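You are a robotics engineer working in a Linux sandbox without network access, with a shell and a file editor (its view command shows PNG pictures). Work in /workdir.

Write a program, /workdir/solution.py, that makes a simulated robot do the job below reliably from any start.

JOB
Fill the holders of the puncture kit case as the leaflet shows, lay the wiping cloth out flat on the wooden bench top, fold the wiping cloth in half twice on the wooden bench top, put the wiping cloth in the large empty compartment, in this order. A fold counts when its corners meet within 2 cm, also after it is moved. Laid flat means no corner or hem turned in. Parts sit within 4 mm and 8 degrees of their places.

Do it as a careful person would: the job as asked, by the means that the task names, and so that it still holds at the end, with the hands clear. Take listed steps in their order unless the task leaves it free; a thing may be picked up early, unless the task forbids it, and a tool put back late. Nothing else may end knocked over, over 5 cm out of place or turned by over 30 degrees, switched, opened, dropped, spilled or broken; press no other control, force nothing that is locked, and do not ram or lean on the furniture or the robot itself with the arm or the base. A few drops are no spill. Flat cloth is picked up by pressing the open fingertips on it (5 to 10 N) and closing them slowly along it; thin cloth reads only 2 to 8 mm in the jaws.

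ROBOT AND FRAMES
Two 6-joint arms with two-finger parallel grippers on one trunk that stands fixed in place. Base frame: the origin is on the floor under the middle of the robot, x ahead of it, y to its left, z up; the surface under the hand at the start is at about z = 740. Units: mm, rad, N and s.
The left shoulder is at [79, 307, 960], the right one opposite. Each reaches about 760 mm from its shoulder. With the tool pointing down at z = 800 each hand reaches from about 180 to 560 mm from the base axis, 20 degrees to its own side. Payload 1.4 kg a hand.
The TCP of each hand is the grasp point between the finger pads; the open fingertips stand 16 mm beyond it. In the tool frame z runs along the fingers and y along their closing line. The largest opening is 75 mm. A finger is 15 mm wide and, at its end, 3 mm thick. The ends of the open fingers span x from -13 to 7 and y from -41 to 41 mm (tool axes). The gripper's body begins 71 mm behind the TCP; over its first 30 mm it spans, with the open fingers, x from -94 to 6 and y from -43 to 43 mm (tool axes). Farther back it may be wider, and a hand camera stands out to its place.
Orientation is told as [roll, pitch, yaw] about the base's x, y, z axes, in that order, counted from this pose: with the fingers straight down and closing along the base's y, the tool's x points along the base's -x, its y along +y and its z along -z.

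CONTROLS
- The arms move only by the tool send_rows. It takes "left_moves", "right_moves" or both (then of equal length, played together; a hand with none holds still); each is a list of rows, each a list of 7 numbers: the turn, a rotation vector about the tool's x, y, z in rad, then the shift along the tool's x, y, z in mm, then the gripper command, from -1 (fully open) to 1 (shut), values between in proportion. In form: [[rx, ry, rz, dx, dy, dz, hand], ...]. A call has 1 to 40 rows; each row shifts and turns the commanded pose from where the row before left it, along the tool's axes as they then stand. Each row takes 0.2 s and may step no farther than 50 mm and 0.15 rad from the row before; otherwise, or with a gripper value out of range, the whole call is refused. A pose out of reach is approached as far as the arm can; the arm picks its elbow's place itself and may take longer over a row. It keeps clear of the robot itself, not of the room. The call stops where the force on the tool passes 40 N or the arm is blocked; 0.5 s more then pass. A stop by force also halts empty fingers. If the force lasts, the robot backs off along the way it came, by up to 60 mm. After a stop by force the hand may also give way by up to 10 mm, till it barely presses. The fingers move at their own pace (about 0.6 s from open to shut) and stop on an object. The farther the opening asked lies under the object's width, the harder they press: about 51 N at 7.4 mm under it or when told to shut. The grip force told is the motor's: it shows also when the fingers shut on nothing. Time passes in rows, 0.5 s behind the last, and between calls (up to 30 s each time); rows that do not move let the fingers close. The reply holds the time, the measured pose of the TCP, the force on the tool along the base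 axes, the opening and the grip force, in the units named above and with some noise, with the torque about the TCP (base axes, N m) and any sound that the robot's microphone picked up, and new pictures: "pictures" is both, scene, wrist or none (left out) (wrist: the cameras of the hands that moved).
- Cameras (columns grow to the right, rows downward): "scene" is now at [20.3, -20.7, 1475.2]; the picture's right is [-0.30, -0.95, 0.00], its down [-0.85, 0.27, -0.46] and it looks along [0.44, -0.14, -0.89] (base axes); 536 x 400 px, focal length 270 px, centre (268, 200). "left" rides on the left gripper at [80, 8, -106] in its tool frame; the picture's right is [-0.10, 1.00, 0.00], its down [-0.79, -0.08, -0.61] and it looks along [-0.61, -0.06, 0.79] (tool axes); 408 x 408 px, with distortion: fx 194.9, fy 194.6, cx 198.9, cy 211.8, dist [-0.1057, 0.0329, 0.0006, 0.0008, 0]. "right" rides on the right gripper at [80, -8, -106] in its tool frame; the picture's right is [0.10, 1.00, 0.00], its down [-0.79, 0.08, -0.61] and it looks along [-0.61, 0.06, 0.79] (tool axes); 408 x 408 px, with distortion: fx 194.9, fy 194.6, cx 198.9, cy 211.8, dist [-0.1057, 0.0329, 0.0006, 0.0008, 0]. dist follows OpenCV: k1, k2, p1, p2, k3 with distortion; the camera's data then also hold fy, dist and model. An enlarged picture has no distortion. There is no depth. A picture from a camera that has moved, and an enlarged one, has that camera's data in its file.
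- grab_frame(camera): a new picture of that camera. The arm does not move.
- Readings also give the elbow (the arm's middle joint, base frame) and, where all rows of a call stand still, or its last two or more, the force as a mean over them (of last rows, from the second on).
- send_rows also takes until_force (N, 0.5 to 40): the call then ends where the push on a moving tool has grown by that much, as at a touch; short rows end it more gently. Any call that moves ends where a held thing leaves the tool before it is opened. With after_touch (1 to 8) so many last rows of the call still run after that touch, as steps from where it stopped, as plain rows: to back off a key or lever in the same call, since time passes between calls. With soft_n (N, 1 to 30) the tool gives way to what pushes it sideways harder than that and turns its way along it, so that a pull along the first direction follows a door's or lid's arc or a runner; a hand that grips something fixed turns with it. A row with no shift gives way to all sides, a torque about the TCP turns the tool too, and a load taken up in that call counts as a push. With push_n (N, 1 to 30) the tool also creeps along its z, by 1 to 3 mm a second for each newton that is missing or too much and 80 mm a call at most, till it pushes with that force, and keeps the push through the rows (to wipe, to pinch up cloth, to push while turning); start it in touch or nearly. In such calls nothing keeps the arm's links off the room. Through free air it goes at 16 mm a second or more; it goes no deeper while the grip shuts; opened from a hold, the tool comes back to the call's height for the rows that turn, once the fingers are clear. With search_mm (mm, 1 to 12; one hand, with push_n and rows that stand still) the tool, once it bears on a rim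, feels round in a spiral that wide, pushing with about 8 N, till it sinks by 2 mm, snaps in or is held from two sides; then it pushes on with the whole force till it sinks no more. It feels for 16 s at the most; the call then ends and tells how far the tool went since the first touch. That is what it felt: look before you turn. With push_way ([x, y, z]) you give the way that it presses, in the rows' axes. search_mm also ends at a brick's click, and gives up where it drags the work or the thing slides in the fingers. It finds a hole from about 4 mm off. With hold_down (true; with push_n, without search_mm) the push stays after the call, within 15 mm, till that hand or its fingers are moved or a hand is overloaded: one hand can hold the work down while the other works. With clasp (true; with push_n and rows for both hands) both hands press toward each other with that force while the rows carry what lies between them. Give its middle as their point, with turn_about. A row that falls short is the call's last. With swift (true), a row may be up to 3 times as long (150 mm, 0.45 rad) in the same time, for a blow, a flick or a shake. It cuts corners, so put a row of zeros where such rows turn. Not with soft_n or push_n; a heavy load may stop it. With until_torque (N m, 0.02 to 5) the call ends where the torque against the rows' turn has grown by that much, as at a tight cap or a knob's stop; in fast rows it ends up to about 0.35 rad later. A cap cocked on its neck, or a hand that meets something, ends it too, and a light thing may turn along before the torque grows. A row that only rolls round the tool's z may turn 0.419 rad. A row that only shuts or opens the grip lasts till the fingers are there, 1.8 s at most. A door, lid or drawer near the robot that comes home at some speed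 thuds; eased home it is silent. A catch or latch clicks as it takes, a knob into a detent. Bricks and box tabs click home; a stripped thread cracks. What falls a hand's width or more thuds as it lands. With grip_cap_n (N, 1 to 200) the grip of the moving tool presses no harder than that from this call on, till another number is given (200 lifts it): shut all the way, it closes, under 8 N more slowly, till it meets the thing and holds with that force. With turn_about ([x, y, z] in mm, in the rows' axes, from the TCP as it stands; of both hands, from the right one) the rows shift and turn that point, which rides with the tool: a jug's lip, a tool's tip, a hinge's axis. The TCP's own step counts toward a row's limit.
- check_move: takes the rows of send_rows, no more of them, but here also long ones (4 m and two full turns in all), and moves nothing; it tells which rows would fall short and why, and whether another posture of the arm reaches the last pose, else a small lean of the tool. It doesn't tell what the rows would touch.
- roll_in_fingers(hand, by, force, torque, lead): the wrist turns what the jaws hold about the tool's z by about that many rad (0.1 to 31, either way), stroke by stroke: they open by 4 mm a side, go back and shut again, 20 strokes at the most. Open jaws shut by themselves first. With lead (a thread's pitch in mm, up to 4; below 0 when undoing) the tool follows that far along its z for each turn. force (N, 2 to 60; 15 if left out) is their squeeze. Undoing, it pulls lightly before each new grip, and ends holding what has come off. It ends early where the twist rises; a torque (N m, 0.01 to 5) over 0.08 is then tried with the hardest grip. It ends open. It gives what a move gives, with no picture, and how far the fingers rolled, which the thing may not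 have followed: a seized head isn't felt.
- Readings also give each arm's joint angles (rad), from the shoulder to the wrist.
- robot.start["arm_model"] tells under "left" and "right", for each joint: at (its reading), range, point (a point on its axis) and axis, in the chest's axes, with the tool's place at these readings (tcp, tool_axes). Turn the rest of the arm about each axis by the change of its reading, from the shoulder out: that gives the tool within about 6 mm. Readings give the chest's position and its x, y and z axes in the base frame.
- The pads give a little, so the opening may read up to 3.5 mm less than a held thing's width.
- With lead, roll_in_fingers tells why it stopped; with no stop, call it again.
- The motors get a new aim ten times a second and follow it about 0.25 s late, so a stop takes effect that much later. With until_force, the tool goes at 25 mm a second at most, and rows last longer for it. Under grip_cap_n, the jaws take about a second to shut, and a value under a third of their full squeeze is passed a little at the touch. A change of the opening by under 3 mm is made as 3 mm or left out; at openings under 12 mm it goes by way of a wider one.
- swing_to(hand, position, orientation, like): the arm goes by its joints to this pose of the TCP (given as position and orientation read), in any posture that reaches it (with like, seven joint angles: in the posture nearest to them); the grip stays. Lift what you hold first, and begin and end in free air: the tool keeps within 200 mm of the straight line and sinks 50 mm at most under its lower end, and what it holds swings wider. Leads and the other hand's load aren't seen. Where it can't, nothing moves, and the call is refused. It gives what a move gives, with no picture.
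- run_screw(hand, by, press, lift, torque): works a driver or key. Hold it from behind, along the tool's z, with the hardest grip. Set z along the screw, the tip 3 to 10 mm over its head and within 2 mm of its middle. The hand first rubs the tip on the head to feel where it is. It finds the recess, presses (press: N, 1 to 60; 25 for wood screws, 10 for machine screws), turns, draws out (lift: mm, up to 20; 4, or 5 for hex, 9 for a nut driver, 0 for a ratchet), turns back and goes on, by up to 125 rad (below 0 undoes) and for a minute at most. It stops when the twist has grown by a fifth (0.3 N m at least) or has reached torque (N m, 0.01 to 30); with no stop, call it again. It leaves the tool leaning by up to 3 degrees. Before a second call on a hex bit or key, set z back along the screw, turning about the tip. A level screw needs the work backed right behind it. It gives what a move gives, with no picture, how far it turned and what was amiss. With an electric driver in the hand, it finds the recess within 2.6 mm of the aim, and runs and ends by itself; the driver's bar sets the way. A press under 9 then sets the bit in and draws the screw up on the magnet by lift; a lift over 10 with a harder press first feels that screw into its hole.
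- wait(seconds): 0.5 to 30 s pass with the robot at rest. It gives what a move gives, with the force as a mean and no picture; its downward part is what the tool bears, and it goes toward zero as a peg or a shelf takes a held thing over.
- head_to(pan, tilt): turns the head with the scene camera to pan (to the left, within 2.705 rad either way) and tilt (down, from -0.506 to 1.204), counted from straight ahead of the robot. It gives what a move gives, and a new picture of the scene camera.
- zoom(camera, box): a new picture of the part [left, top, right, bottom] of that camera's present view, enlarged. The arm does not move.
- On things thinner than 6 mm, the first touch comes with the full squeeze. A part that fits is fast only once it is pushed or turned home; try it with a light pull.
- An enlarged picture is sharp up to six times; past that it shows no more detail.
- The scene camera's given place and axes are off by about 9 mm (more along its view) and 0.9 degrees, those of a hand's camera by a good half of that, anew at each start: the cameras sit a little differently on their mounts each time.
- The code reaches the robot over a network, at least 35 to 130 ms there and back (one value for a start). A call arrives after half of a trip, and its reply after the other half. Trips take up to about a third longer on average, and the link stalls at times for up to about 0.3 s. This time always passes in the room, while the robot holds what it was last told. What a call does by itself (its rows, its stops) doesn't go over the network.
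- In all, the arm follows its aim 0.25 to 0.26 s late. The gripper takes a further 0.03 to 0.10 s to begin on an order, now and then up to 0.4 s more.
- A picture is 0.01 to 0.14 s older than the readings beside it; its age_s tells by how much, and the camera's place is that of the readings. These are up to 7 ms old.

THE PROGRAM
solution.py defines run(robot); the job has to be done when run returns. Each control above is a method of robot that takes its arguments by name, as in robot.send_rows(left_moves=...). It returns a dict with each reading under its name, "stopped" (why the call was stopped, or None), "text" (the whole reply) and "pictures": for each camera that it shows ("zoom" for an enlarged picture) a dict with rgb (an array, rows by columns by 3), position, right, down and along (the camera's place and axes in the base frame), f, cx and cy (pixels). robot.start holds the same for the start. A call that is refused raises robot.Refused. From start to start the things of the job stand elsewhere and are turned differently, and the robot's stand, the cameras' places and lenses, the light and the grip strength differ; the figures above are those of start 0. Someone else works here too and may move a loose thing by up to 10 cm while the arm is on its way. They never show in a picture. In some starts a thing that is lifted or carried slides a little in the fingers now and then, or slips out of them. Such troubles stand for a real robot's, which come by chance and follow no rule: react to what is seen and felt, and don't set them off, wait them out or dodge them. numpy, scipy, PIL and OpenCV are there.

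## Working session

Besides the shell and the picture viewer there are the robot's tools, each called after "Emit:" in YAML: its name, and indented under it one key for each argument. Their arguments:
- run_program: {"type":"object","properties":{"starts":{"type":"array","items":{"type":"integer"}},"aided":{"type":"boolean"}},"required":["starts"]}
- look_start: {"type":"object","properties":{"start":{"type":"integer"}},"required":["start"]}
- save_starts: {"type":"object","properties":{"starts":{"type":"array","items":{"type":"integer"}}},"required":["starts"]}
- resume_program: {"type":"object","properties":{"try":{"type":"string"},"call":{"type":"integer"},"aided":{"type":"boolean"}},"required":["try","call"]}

Start 0 reads:
clock: 0.0
left_position: [298.6, 401.5, 959.0]
left_orientation: [0.017, 0.003, 0.002]
left_wrist_force: [-0.8, 0.2, 0.6]
left_torque: [0.0, 0.01, -0.01]
left_grip_width: 74.9
left_grip_force: 0.1
left_joint angles: [-0.337, 0.106, 0.0, 1.798, 1.234, 1.588, -0.333]
left_elbow: [106.0, 316.0, 1221.9]
right_position: [309.1, -248.5, 1021.7]
right_orientation: [-0.002, -0.007, -0.002]
right_wrist_force: [0.7, 0.6, -0.2]
right_torque: [0.02, -0.01, 0.01]
right_grip_width: 74.9
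right_grip_force: 0.0
right_joint angles: [0.176, 0.103, 0.0, 1.552, 1.482, 1.574, 0.178]
right_elbow: [106.1, -292.0, 1223.0]
chest position: [-0.1, 0.0, 959.9]
chest axes: [[1.0, -0.0004, 0.0], [0.0004, 1.0, 0.0], [0.0, 0.0, 1.0]]
head pan, tilt: [-0.304, 1.093]
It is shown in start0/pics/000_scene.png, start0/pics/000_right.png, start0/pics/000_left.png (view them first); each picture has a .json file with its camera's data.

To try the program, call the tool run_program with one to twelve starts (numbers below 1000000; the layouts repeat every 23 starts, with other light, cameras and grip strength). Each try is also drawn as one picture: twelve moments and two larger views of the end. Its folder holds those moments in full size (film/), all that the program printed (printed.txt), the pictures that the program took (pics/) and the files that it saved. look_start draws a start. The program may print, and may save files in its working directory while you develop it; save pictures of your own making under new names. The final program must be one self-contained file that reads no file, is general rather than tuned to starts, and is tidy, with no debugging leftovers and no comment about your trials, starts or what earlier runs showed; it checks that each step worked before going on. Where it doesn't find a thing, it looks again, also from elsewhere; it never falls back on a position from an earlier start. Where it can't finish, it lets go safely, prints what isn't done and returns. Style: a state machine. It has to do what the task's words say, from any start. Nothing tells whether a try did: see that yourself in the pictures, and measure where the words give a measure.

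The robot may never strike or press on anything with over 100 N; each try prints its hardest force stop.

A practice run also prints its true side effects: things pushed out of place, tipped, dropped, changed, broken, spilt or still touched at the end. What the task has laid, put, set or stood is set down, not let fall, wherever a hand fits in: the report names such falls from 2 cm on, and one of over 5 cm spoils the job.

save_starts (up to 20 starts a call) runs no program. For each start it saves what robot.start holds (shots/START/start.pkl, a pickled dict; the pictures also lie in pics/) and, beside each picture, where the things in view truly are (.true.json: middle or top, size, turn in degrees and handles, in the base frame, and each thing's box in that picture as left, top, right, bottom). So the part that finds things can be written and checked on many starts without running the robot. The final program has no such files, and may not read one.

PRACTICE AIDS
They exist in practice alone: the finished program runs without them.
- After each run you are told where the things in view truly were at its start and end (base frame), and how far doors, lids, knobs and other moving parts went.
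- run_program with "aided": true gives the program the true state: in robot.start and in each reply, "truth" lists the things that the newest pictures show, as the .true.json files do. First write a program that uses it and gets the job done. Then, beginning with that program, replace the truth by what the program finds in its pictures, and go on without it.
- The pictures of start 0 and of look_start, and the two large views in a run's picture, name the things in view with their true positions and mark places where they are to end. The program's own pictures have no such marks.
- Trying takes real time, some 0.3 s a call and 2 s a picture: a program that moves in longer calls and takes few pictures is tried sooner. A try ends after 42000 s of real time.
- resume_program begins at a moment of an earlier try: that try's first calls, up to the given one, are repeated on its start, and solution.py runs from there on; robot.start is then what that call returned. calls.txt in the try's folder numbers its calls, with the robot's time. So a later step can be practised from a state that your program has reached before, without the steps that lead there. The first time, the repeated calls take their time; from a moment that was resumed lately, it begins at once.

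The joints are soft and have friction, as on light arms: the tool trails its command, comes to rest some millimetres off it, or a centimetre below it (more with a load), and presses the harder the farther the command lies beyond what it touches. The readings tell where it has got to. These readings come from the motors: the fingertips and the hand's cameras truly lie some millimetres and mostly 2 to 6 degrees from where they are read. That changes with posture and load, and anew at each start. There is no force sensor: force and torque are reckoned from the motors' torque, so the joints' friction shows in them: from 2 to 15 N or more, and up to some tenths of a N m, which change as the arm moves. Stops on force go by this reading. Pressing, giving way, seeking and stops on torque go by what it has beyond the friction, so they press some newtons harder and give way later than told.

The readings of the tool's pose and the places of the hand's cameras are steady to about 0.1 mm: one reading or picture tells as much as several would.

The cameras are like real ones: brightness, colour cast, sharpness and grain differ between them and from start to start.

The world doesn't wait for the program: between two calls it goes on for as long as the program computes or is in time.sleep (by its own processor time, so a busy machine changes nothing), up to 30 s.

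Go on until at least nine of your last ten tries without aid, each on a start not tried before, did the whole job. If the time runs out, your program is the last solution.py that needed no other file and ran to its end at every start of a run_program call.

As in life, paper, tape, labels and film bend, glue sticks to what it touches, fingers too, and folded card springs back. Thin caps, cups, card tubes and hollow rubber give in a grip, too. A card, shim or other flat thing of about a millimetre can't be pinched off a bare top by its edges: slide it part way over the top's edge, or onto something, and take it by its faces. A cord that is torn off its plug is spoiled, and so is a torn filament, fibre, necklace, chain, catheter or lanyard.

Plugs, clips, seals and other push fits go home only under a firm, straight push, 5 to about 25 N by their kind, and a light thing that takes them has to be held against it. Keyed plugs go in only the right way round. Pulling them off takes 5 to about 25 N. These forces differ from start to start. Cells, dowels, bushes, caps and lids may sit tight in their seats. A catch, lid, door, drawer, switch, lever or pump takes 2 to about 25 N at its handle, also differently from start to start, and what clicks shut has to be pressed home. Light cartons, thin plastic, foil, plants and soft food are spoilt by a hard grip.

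```bash
cd /workdir && ls -laR . | head -50 && cat start0/pics/*.json; nproc; free -g; python3 -c "import cv2, scipy, numpy; print(cv2.__version__, scipy.__version__, numpy.__version__)"; pip list 2>/dev/null
```

```text
.:
total 16
drwxr-xr-x  4 agent agent 4096 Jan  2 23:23 .
drwxr-xr-x 22 root  root  4096 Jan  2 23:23 ..
drwxr-xr-x  2 agent agent 4096 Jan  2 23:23 pics
drwxr-xr-x  3 agent agent 4096 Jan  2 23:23 start0

./pics:
total 8
drwxr-xr-x 2 agent agent 4096 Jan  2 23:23 .
drwxr-xr-x 4 agent agent 4096 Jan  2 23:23 ..

./start0:
total 12
drwxr-xr-x 3 agent agent 4096 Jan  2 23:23 .
drwxr-xr-x 4 agent agent 4096 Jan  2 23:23 ..
drwxr-xr-x 2 agent agent 4096 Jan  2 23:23 pics

./start0/pics:
total 824
drwxr-xr-x 2 agent agent   4096 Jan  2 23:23 .
drwxr-xr-x 3 agent agent   4096 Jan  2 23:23 ..
-rw-r--r-- 1 agent agent    274 Jan  1  1970 000_left.json
-rw-r--r-- 1 agent agent 270632 Jan  1  1970 000_left.png
-rw-r--r-- 1 agent agent    275 Jan  1  1970 000_right.json
-rw-r--r-- 1 agent agent 246070 Jan  1  1970 000_right.png
-rw-r--r-- 1 agent agent    196 Jan  1  1970 000_scene.json
-rw-r--r-- 1 agent agent 297816 Jan  1  1970 000_scene.png
{"position": [218.4, 406.4, 1065.7], "right": [0.0947, 0.9954, 0.015], "down": [0.7893, -0.0843, 0.6081], "along": [0.6066, -0.0457, -0.7937], "f": 194.9, "cx": 198.9, "cy": 211.8, "fy": 194.6, "dist": [-0.1057, 0.0329, 0.0006, 0.0008, 0], "model": "radial", "age_s": 0.122}{"position": [227.2, -254.7, 1127.3], "right": [-0.0957, 0.9954, -0.004], "down": [0.7831, 0.0778, 0.6169], "along": [0.6144, 0.0559, -0.7871], "f": 194.9, "cx": 198.9, "cy": 211.8, "fy": 194.6, "dist": [-0.1057, 0.0329, 0.0006, 0.0008, 0], "model": "radial", "age_s": 0.124}{"position": [20.3, -20.7, 1475.2], "right": [-0.2988, -0.9543, 0.0], "down": [-0.8473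, 0.2653, -0.4601], "along": [0.4391, -0.1375, -0.8879], "f": 270.4, "cx": 268.0, "cy": 200.0, "age_s": 0.117}2
               total        used        free      shared  buff/cache   available
Mem:               3           0           3           0           0           3
Swap:              0           0           0
4.12.0 1.16.1 2.3.5
```

View /workdir/start0/pics/000_scene.png

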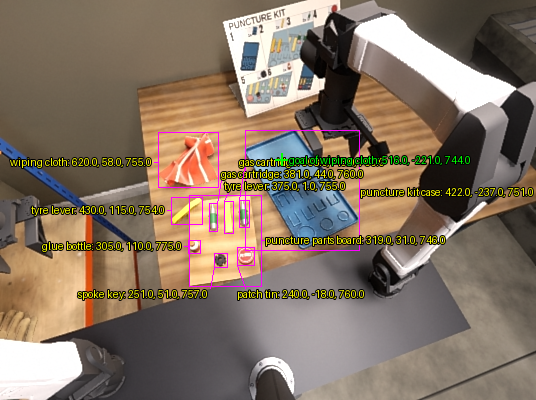

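View /workdir/start0/pics/000_right.png

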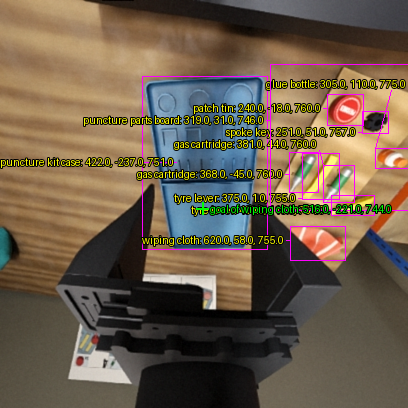

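View /workdir/start0/pics/000_left.png

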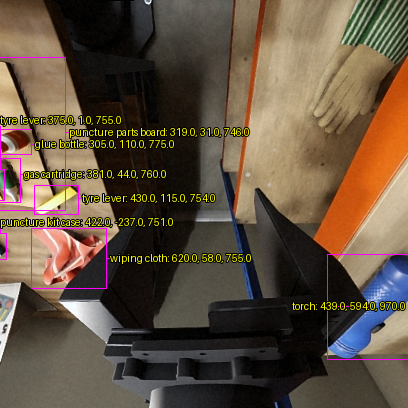

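Emit:
save_starts:
  starts: [0,1,2,3,4,5,6,7,8,9,10,11,12,13,14,15,16,17,18,19]

```text
shots/0: start.pkl, pics/000_scene.true.json, pics/000_right.true.json, pics/000_left.true.json
shots/1: start.pkl, pics/000_scene.true.json, pics/000_right.true.json, pics/000_left.true.json
shots/2: start.pkl, pics/000_scene.true.json, pics/000_right.true.json, pics/000_left.true.json
shots/3: start.pkl, pics/000_scene.true.json, pics/000_right.true.json, pics/000_left.true.json
shots/4: start.pkl, pics/000_scene.true.json, pics/000_right.true.json, pics/000_left.true.json
shots/5: start.pkl, pics/000_scene.true.json, pics/000_right.true.json, pics/000_left.true.json
shots/6: start.pkl, pics/000_scene.true.json, pics/000_right.true.json, pics/000_left.true.json
shots/7: start.pkl, pics/000_scene.true.json, pics/000_right.true.json, pics/000_left.true.json
shots/8: start.pkl, pics/000_scene.true.json, pics/000_right.true.json, pics/000_left.true.json
shots/9: start.pkl, pics/000_scene.true.json, pics/000_right.true.json, pics/000_left.true.json
shots/10: start.pkl, pics/000_scene.true.json, pics/000_right.true.json, pics/000_left.true.json
shots/11: start.pkl, pics/000_scene.true.json, pics/000_right.true.json, pics/000_left.true.json
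shots/12: start.pkl, pics/000_scene.true.json, pics/000_right.true.json, pics/000_left.true.json
shots/13: start.pkl, pics/000_scene.true.json, pics/000_right.true.json, pics/000_left.true.json
shots/14: start.pkl, pics/000_scene.true.json, pics/000_right.true.json, pics/000_left.true.json
shots/15: start.pkl, pics/000_scene.true.json, pics/000_right.true.json, pics/000_left.true.json
shots/16: start.pkl, pics/000_scene.true.json, pics/000_right.true.json, pics/000_left.true.json
shots/17: start.pkl, pics/000_scene.true.json, pics/000_right.true.json, pics/000_left.true.json
shots/18: start.pkl, pics/000_scene.true.json, pics/000_right.true.json, pics/000_left.true.json
shots/19: start.pkl, pics/000_scene.true.json, pics/000_right.true.json, pics/000_left.true.json
```

Emit:
look_start:
  start: 1

```text
clock: 0.0
left_position: [349.3, 186.8, 961.4]
left_orientation: [0.004, -0.003, 0.0]
left_wrist_force: [1.0, 0.7, 0.5]
left_torque: [0.0, -0.01, 0.01]
left_grip_width: 75.0
left_grip_force: 0.0
left_joint angles: [0.33, 0.304, 0.0, 1.546, 1.288, 1.576, 0.33]
left_elbow: [153.9, 267.9, 1211.9]
right_position: [294.7, -151.6, 981.8]
right_orientation: [-0.007, 0.021, 0.0]
right_wrist_force: [-0.3, -0.3, 0.2]
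right_torque: [0.04, -0.02, -0.02]
right_grip_width: 75.0
right_grip_force: 0.0
right_joint angles: [0.489, 0.185, 0.0, 1.618, 1.358, 1.567, 0.487]
right_elbow: [120.9, -268.0, 1219.0]
chest position: [0.0, 0.1, 960.1]
chest axes: [[1.0, -0.0004, 0.0], [0.0004, 1.0, 0.0], [0.0, 0.0, 1.0]]
head pan, tilt: [-0.12, 1.091]
pictures: runs/002_start1/pics/000_scene.png, runs/002_start1/pics/000_right.png, runs/002_start1/pics/000_left.png
```

Emit:
save_starts:
  starts: [20,21,22]

```text
shots/20: start.pkl, pics/000_scene.true.json, pics/000_right.true.json, pics/000_left.true.json
shots/21: start.pkl, pics/000_scene.true.json, pics/000_right.true.json, pics/000_left.true.json
shots/22: start.pkl, pics/000_scene.true.json, pics/000_right.true.json, pics/000_left.true.json
```

```bash
cd /workdir && mkdir -p dev tmp && cat > dev/montage.py <<'E'
import cv2, numpy as np, sys
def montage(files, out, cols=3, scale=1.0, labels=None):
    ims=[cv2.imread(f) if isinstance(f,str) else f for f in files]
    ims=[cv2.resize(i,None,fx=scale,fy=scale,interpolation=cv2.INTER_AREA if scale<1 else cv2.INTER_CUBIC) for i in ims]
    h=max(i.shape[0] for i in ims); w=max(i.shape[1] for i in ims)
    rows=(len(ims)+cols-1)//cols
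    M=np.zeros((rows*h,cols*w,3),np.uint8)
    for k,i in enumerate(ims):
        if i.ndim==2: i=cv2.cvtColor(i,cv2.COLOR_GRAY2BGR)
        i=i.copy()
        lab=labels[k] if labels else (files[k][-28:] if isinstance(files[k],str) else str(k))
        cv2.putText(i,str(lab),(3,14),0,0.45,(0,0,0),3);cv2.putText(i,str(lab),(3,14),0,0.45,(0,255,255),1)
        M[(k//cols)*h:(k//cols)*h+i.shape[0],(k%cols)*w:(k%cols)*w+i.shape[1]]=i
    cv2.imwrite(out,M)
if __name__=='__main__':
    montage(sys.argv[4:],sys.argv[1],int(sys.argv[2]),float(sys.argv[3]))
E
python3 dev/montage.py tmp/m1.png 3 1 shots/{0..11}/pics/000_scene.png
python3 dev/montage.py tmp/m2.png 3 1 shots/{12..22}/pics/000_scene.png
python3 - <<'E'
import json,pickle
for s in range(23):
    th={}
    L=json.load(open(f'shots/{s}/pics/000_scene.true.json'))['things']
    d=pickle.load(open(f'shots/{s}/start.pkl','rb'))
    print('---',s,d['left_position'],d['right_position'],d['head pan, tilt'])
    for t in L:
        if t['name']=='wiping cloth': print('  cloth',t['centre'],t.get('lies_open'),t.get('top_z'))
        elif t['name'] in('puncture kit case','puncture parts board') or t['name'] not in ('tyre lever','gas cartridge','patch tin','spoke key','glue bottle','large empty compartment'):
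            print('  ',t['name'],t.get('centre'),t.get('size'),t.get('yaw'),t.get('foot_top_z'))
    print('   ',[t['name'][:5] for t in L if t['name'] in ('tyre lever','gas cartridge','patch tin','spoke key','glue bottle')])
E
```

```text
--- 0 [298.6, 401.5, 959.0] [309.1, -248.5, 1021.7] [-0.304, 1.093]
   puncture kit case [422.0, -237.0, 751.0] [200.0, 390.0, 22.0] -80.0 [740.0, 762.0]
  cloth [620.0, 58.0, 755.0] 0.31 801.0
   torch [439.0, 594.0, 970.0] [167.0, 44.0, 44.0] 1.0 [948.0, 992.0]
   puncture parts board [319.0, 31.0, 746.0] [190.0, 250.0, 13.0] -99.0 [740.0, 753.0]
    ['tyre ', 'tyre ', 'gas c', 'gas c', 'patch', 'spoke', 'glue ']
--- 1 [349.3, 186.8, 961.4] [294.7, -151.6, 981.8] [-0.12, 1.091]
   puncture kit case [389.0, -122.0, 751.0] [200.0, 390.0, 22.0] 118.0 [740.0, 762.0]
  cloth [610.0, 237.0, 761.0] 0.32 807.0
   wooden bench top None [1220.0, 860.0] -90.0 None
   puncture parts board [270.0, 175.0, 746.0] [190.0, 250.0, 13.0] -90.0 [740.0, 753.0]
    ['tyre ', 'tyre ', 'gas c', 'gas c', 'patch', 'spoke', 'glue ']
--- 2 [307.4, 131.8, 960.6] [312.6, -116.9, 960.2] [0.017, 1.131]
   puncture kit case [339.0, -52.0, 751.0] [200.0, 390.0, 22.0] -91.0 [740.0, 762.0]
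  cloth [555.0, 296.0, 757.0] 0.27 797.0
   wooden bench top None [1220.0, 860.0] -90.0 None
   puncture parts board [270.0, 175.0, 746.0] [190.0, 250.0, 13.0] -90.0 [740.0, 753.0]
    ['tyre ', 'tyre ', 'gas c', 'gas c', 'patch', 'spoke', 'glue ']
--- 3 [279.4, 277.5, 961.1] [272.3, -19.3, 959.7] [0.34, 1.072]
   puncture kit case [405.0, 43.0, 751.0] [200.0, 390.0, 22.0] -99.0 [740.0, 762.0]
  cloth [566.0, 362.0, 757.0] 0.31 792.0
   wooden bench top None [1220.0, 860.0] -90.0 None
   puncture parts board [345.0, 326.0, 746.0] [190.0, 250.0, 13.0] -95.0 [740.0, 753.0]
    ['tyre ', 'tyre ', 'gas c', 'gas c', 'patch', 'spoke', 'glue ']
--- 4 [292.3, 265.8, 1013.6] [272.1, 5.8, 959.9] [0.33, 1.052]
   puncture kit case [402.0, 99.0, 751.0] [200.0, 390.0, 22.0] -89.0 [740.0, 762.0]
  cloth [573.0, 433.0, 753.0] 0.32 789.0
   wooden bench top None [1220.0, 860.0] -90.0 None
   puncture parts board [315.0, 322.0, 746.0] [190.0, 250.0, 13.0] -91.0 [740.0, 753.0]
    ['tyre ', 'tyre ', 'gas c', 'gas c', 'patch', 'spoke', 'glue ']
--- 5 [265.7, 61.1, 1000.5] [344.2, -192.2, 960.2] [-0.175, 1.107]
   puncture kit case [438.0, -147.0, 751.0] [200.0, 390.0, 22.0] -87.0 [740.0, 762.0]
  cloth [609.0, 244.0, 756.0] 0.28 792.0
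   wooden bench top None [1220.0, 860.0] -90.0 None
   puncture parts board [310.0, 129.0, 746.0] [190.0, 250.0, 13.0] -94.0 [740.0, 753.0]
    ['tyre ', 'tyre ', 'gas c', 'gas c', 'patch', 'spoke', 'glue ']
--- 6 [284.6, 424.6, 996.5] [325.9, -222.1, 960.7] [-0.279, 1.033]
   puncture kit case [453.0, -196.0, 751.0] [200.0, 390.0, 22.0] -105.0 [740.0, 762.0]
  cloth [689.0, 132.0, 756.0] 0.32 804.0
   torch [489.0, 644.0, 970.0] [167.0, 44.0, 44.0] 1.0 [948.0, 992.0]
   puncture parts board [378.0, 69.0, 746.0] [190.0, 250.0, 13.0] -89.0 [740.0, 753.0]
    ['tyre ', 'tyre ', 'gas c', 'gas c', 'patch', 'spoke', 'glue ']
--- 7 [311.0, 117.7, 986.2] [263.0, -76.4, 983.3] [-0.061, 1.098]
   puncture kit case [450.0, -86.0, 751.0] [200.0, 390.0, 22.0] -94.0 [740.0, 762.0]
  cloth [622.0, 235.0, 752.0] 0.33 782.0
   wooden bench top None [1220.0, 860.0] -90.0 None
   puncture parts board [310.0, 171.0, 746.0] [190.0, 250.0, 13.0] -90.0 [740.0, 753.0]
    ['tyre ', 'tyre ', 'gas c', 'gas c', 'patch', 'spoke', 'glue ']
--- 8 [324.4, 226.4, 960.3] [317.7, -96.1, 960.1] [0.079, 1.079]
   puncture kit case [418.0, -48.0, 751.0] [200.0, 390.0, 22.0] -79.0 [740.0, 762.0]
  cloth [631.0, 326.0, 756.0] 0.33 797.0
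   wooden bench top None [1220.0, 860.0] -90.0 None
   puncture parts board [296.0, 222.0, 746.0] [190.0, 250.0, 13.0] -89.0 [740.0, 753.0]
    ['tyre ', 'tyre ', 'gas c', 'gas c', 'patch', 'spoke', 'glue ']
--- 9 [269.3, 46.3, 961.0] [299.9, -257.9, 960.6] [-0.291, 1.096]
   puncture kit case [404.0, -262.0, 751.0] [200.0, 390.0, 22.0] -75.0 [740.0, 762.0]
  cloth [643.0, 116.0, 757.0] 0.31 797.0
   wooden bench top None [1220.0, 860.0] -90.0 None
   puncture parts board [320.0, 25.0, 746.0] [190.0, 250.0, 13.0] -90.0 [740.0, 753.0]
    ['tyre ', 'tyre ', 'gas c', 'gas c', 'patch', 'spoke', 'glue ']
--- 10 [266.6, 56.4, 986.3] [284.9, -173.9, 993.2] [-0.248, 1.138]
   puncture kit case [348.0, -202.0, 751.0] [200.0, 390.0, 22.0] 79.0 [740.0, 762.0]
  cloth [583.0, 184.0, 760.0] 0.27 809.0
   wooden bench top None [1220.0, 860.0] -90.0 None
   puncture parts board [264.0, 80.0, 746.0] [190.0, 250.0, 13.0] -96.0 [740.0, 753.0]
    ['tyre ', 'tyre ', 'gas c', 'gas c', 'patch', 'spoke', 'glue ']
--- 11 [349.1, 185.8, 960.3] [259.9, -81.7, 1000.5] [0.133, 1.054]
   puncture kit case [453.0, -28.0, 751.0] [200.0, 390.0, 22.0] -99.0 [740.0, 762.0]
  cloth [601.0, 311.0, 757.0] 0.28 795.0
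   wooden bench top None [1220.0, 860.0] -90.0 None
   puncture parts board [326.0, 226.0, 746.0] [190.0, 250.0, 13.0] -93.0 [740.0, 753.0]
    ['tyre ', 'tyre ', 'gas c', 'gas c', 'patch', 'spoke', 'glue ']
--- 12 [313.3, 113.2, 986.8] [305.1, -137.8, 960.7] [-0.216, 1.101]
   puncture kit case [449.0, -153.0, 751.0] [200.0, 390.0, 22.0] -73.0 [740.0, 762.0]
  cloth [610.0, 206.0, 755.0] 0.3 793.0
   wooden bench top None [1220.0, 860.0] -90.0 None
   puncture parts board [320.0, 125.0, 746.0] [190.0, 250.0, 13.0] -90.0 [740.0, 753.0]
    ['tyre ', 'tyre ', 'gas c', 'gas c', 'patch', 'spoke', 'glue ']
--- 13 [311.6, 118.1, 961.7] [261.1, -87.0, 997.4] [0.065, 1.045]
   puncture kit case [459.0, -105.0, 751.0] [200.0, 390.0, 22.0] -79.0 [740.0, 762.0]
  cloth [710.0, 244.0, 755.0] 0.32 794.0
   wooden bench top None [1220.0, 860.0] -90.0 None
   puncture parts board [384.0, 162.0, 746.0] [190.0, 250.0, 13.0] -80.0 [740.0, 753.0]
    ['tyre ', 'tyre ', 'gas c', 'gas c', 'patch', 'spoke', 'glue ']
--- 14 [340.8, 191.4, 961.2] [304.6, -134.5, 1014.4] [0.002, 1.044]
   puncture kit case [474.0, -106.0, 751.0] [200.0, 390.0, 22.0] -79.0 [740.0, 762.0]
  cloth [653.0, 198.0, 759.0] 0.27 792.0
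   wooden bench top None [1220.0, 860.0] -90.0 None
   puncture parts board [399.0, 179.0, 746.0] [190.0, 250.0, 13.0] -94.0 [740.0, 753.0]
    ['tyre ', 'tyre ', 'gas c', 'gas c', 'patch', 'spoke', 'glue ']
--- 15 [259.9, 462.0, 1021.5] [311.4, -122.5, 960.5] [-0.019, 1.007]
   puncture kit case [509.0, -108.0, 751.0] [200.0, 390.0, 22.0] -105.0 [740.0, 762.0]
  cloth [696.0, 203.0, 757.0] 0.29 801.0
   wooden bench top None [1220.0, 860.0] -90.0 None
   puncture parts board [384.0, 166.0, 746.0] [190.0, 250.0, 13.0] -92.0 [740.0, 753.0]
   torch [489.0, 744.0, 970.0] [167.0, 44.0, 44.0] 1.0 [948.0, 992.0]
    ['tyre ', 'tyre ', 'gas c', 'gas c', 'patch', 'spoke', 'glue ']
--- 16 [320.5, 232.4, 960.7] [322.6, -86.9, 960.2] [0.077, 1.059]
   puncture kit case [447.0, -62.0, 751.0] [200.0, 390.0, 22.0] -83.0 [740.0, 762.0]
  cloth [612.0, 313.0, 753.0] 0.34 787.0
   wooden bench top None [1220.0, 860.0] -90.0 None
   puncture parts board [343.0, 222.0, 746.0] [190.0, 250.0, 13.0] -87.0 [740.0, 753.0]
    ['tyre ', 'tyre ', 'gas c', 'gas c', 'patch', 'spoke', 'glue ']
--- 17 [303.2, 140.1, 960.4] [302.2, -140.6, 992.8] [-0.113, 1.138]
   puncture kit case [409.0, -114.0, 751.0] [200.0, 390.0, 22.0] -92.0 [740.0, 762.0]
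  cloth [613.0, 208.0, 762.0] 0.27 812.0
   wooden bench top None [1220.0, 860.0] -90.0 None
   puncture parts board [291.0, 117.0, 746.0] [190.0, 250.0, 13.0] -91.0 [740.0, 753.0]
    ['tyre ', 'tyre ', 'gas c', 'gas c', 'patch', 'spoke', 'glue ']
--- 18 [271.3, 34.6, 961.8] [340.4, -274.4, 960.7] [-0.305, 1.101]
   puncture kit case [446.0, -235.0, 751.0] [200.0, 390.0, 22.0] 96.0 [740.0, 762.0]
  cloth [609.0, 126.0, 755.0] 0.3 794.0
   wooden bench top None [1220.0, 860.0] -90.0 None
   puncture parts board [341.0, 18.0, 746.0] [190.0, 250.0, 13.0] -90.0 [740.0, 753.0]
    ['tyre ', 'tyre ', 'gas c', 'gas c', 'patch', 'spoke', 'glue ']
--- 19 [256.9, 88.8, 998.3] [288.5, -168.9, 991.0] [-0.164, 1.089]
   puncture kit case [405.0, -140.0, 751.0] [200.0, 390.0, 22.0] -102.0 [740.0, 762.0]
  cloth [598.0, 155.0, 759.0] 0.3 811.0
   wooden bench top None [1220.0, 860.0] -90.0 None
   puncture parts board [339.0, 117.0, 746.0] [190.0, 250.0, 13.0] -89.0 [740.0, 753.0]
    ['tyre ', 'tyre ', 'gas c', 'gas c', 'patch', 'spoke', 'glue ']
--- 20 [271.5, 33.3, 987.7] [292.6, -161.4, 1020.4] [-0.284, 1.136]
   puncture kit case [338.0, -192.0, 751.0] [200.0, 390.0, 22.0] -77.0 [740.0, 762.0]
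  cloth [505.0, 158.0, 756.0] 0.3 791.0
   wooden bench top None [1220.0, 860.0] -90.0 None
   puncture parts board [260.0, 74.0, 746.0] [190.0, 250.0, 13.0] -88.0 [740.0, 753.0]
    ['tyre ', 'tyre ', 'gas c', 'gas c', 'patch', 'spoke', 'glue ']
--- 21 [271.9, 39.3, 987.5] [336.1, -207.0, 960.4] [-0.262, 1.148]
   puncture kit case [356.0, -215.0, 751.0] [200.0, 390.0, 22.0] -87.0 [740.0, 762.0]
  cloth [576.0, 206.0, 759.0] 0.26 803.0
   wooden bench top None [1220.0, 860.0] -90.0 None
   puncture parts board [251.0, 80.0, 746.0] [190.0, 250.0, 13.0] -95.0 [740.0, 753.0]
    ['tyre ', 'tyre ', 'gas c', 'gas c', 'patch', 'spoke', 'glue ']
--- 22 [335.3, 331.0, 960.3] [272.4, 3.5, 960.2] [0.344, 1.052]
   puncture kit case [432.0, 53.0, 751.0] [200.0, 390.0, 22.0] -95.0 [740.0, 762.0]
  cloth [595.0, 408.0, 756.0] 0.3 788.0
   wooden bench top None [1220.0, 860.0] -90.0 None
   puncture parts board [314.0, 318.0, 746.0] [190.0, 250.0, 13.0] -91.0 [740.0, 753.0]
    ['tyre ', 'tyre ', 'gas c', 'gas c', 'patch', 'spoke', 'glue ']
```

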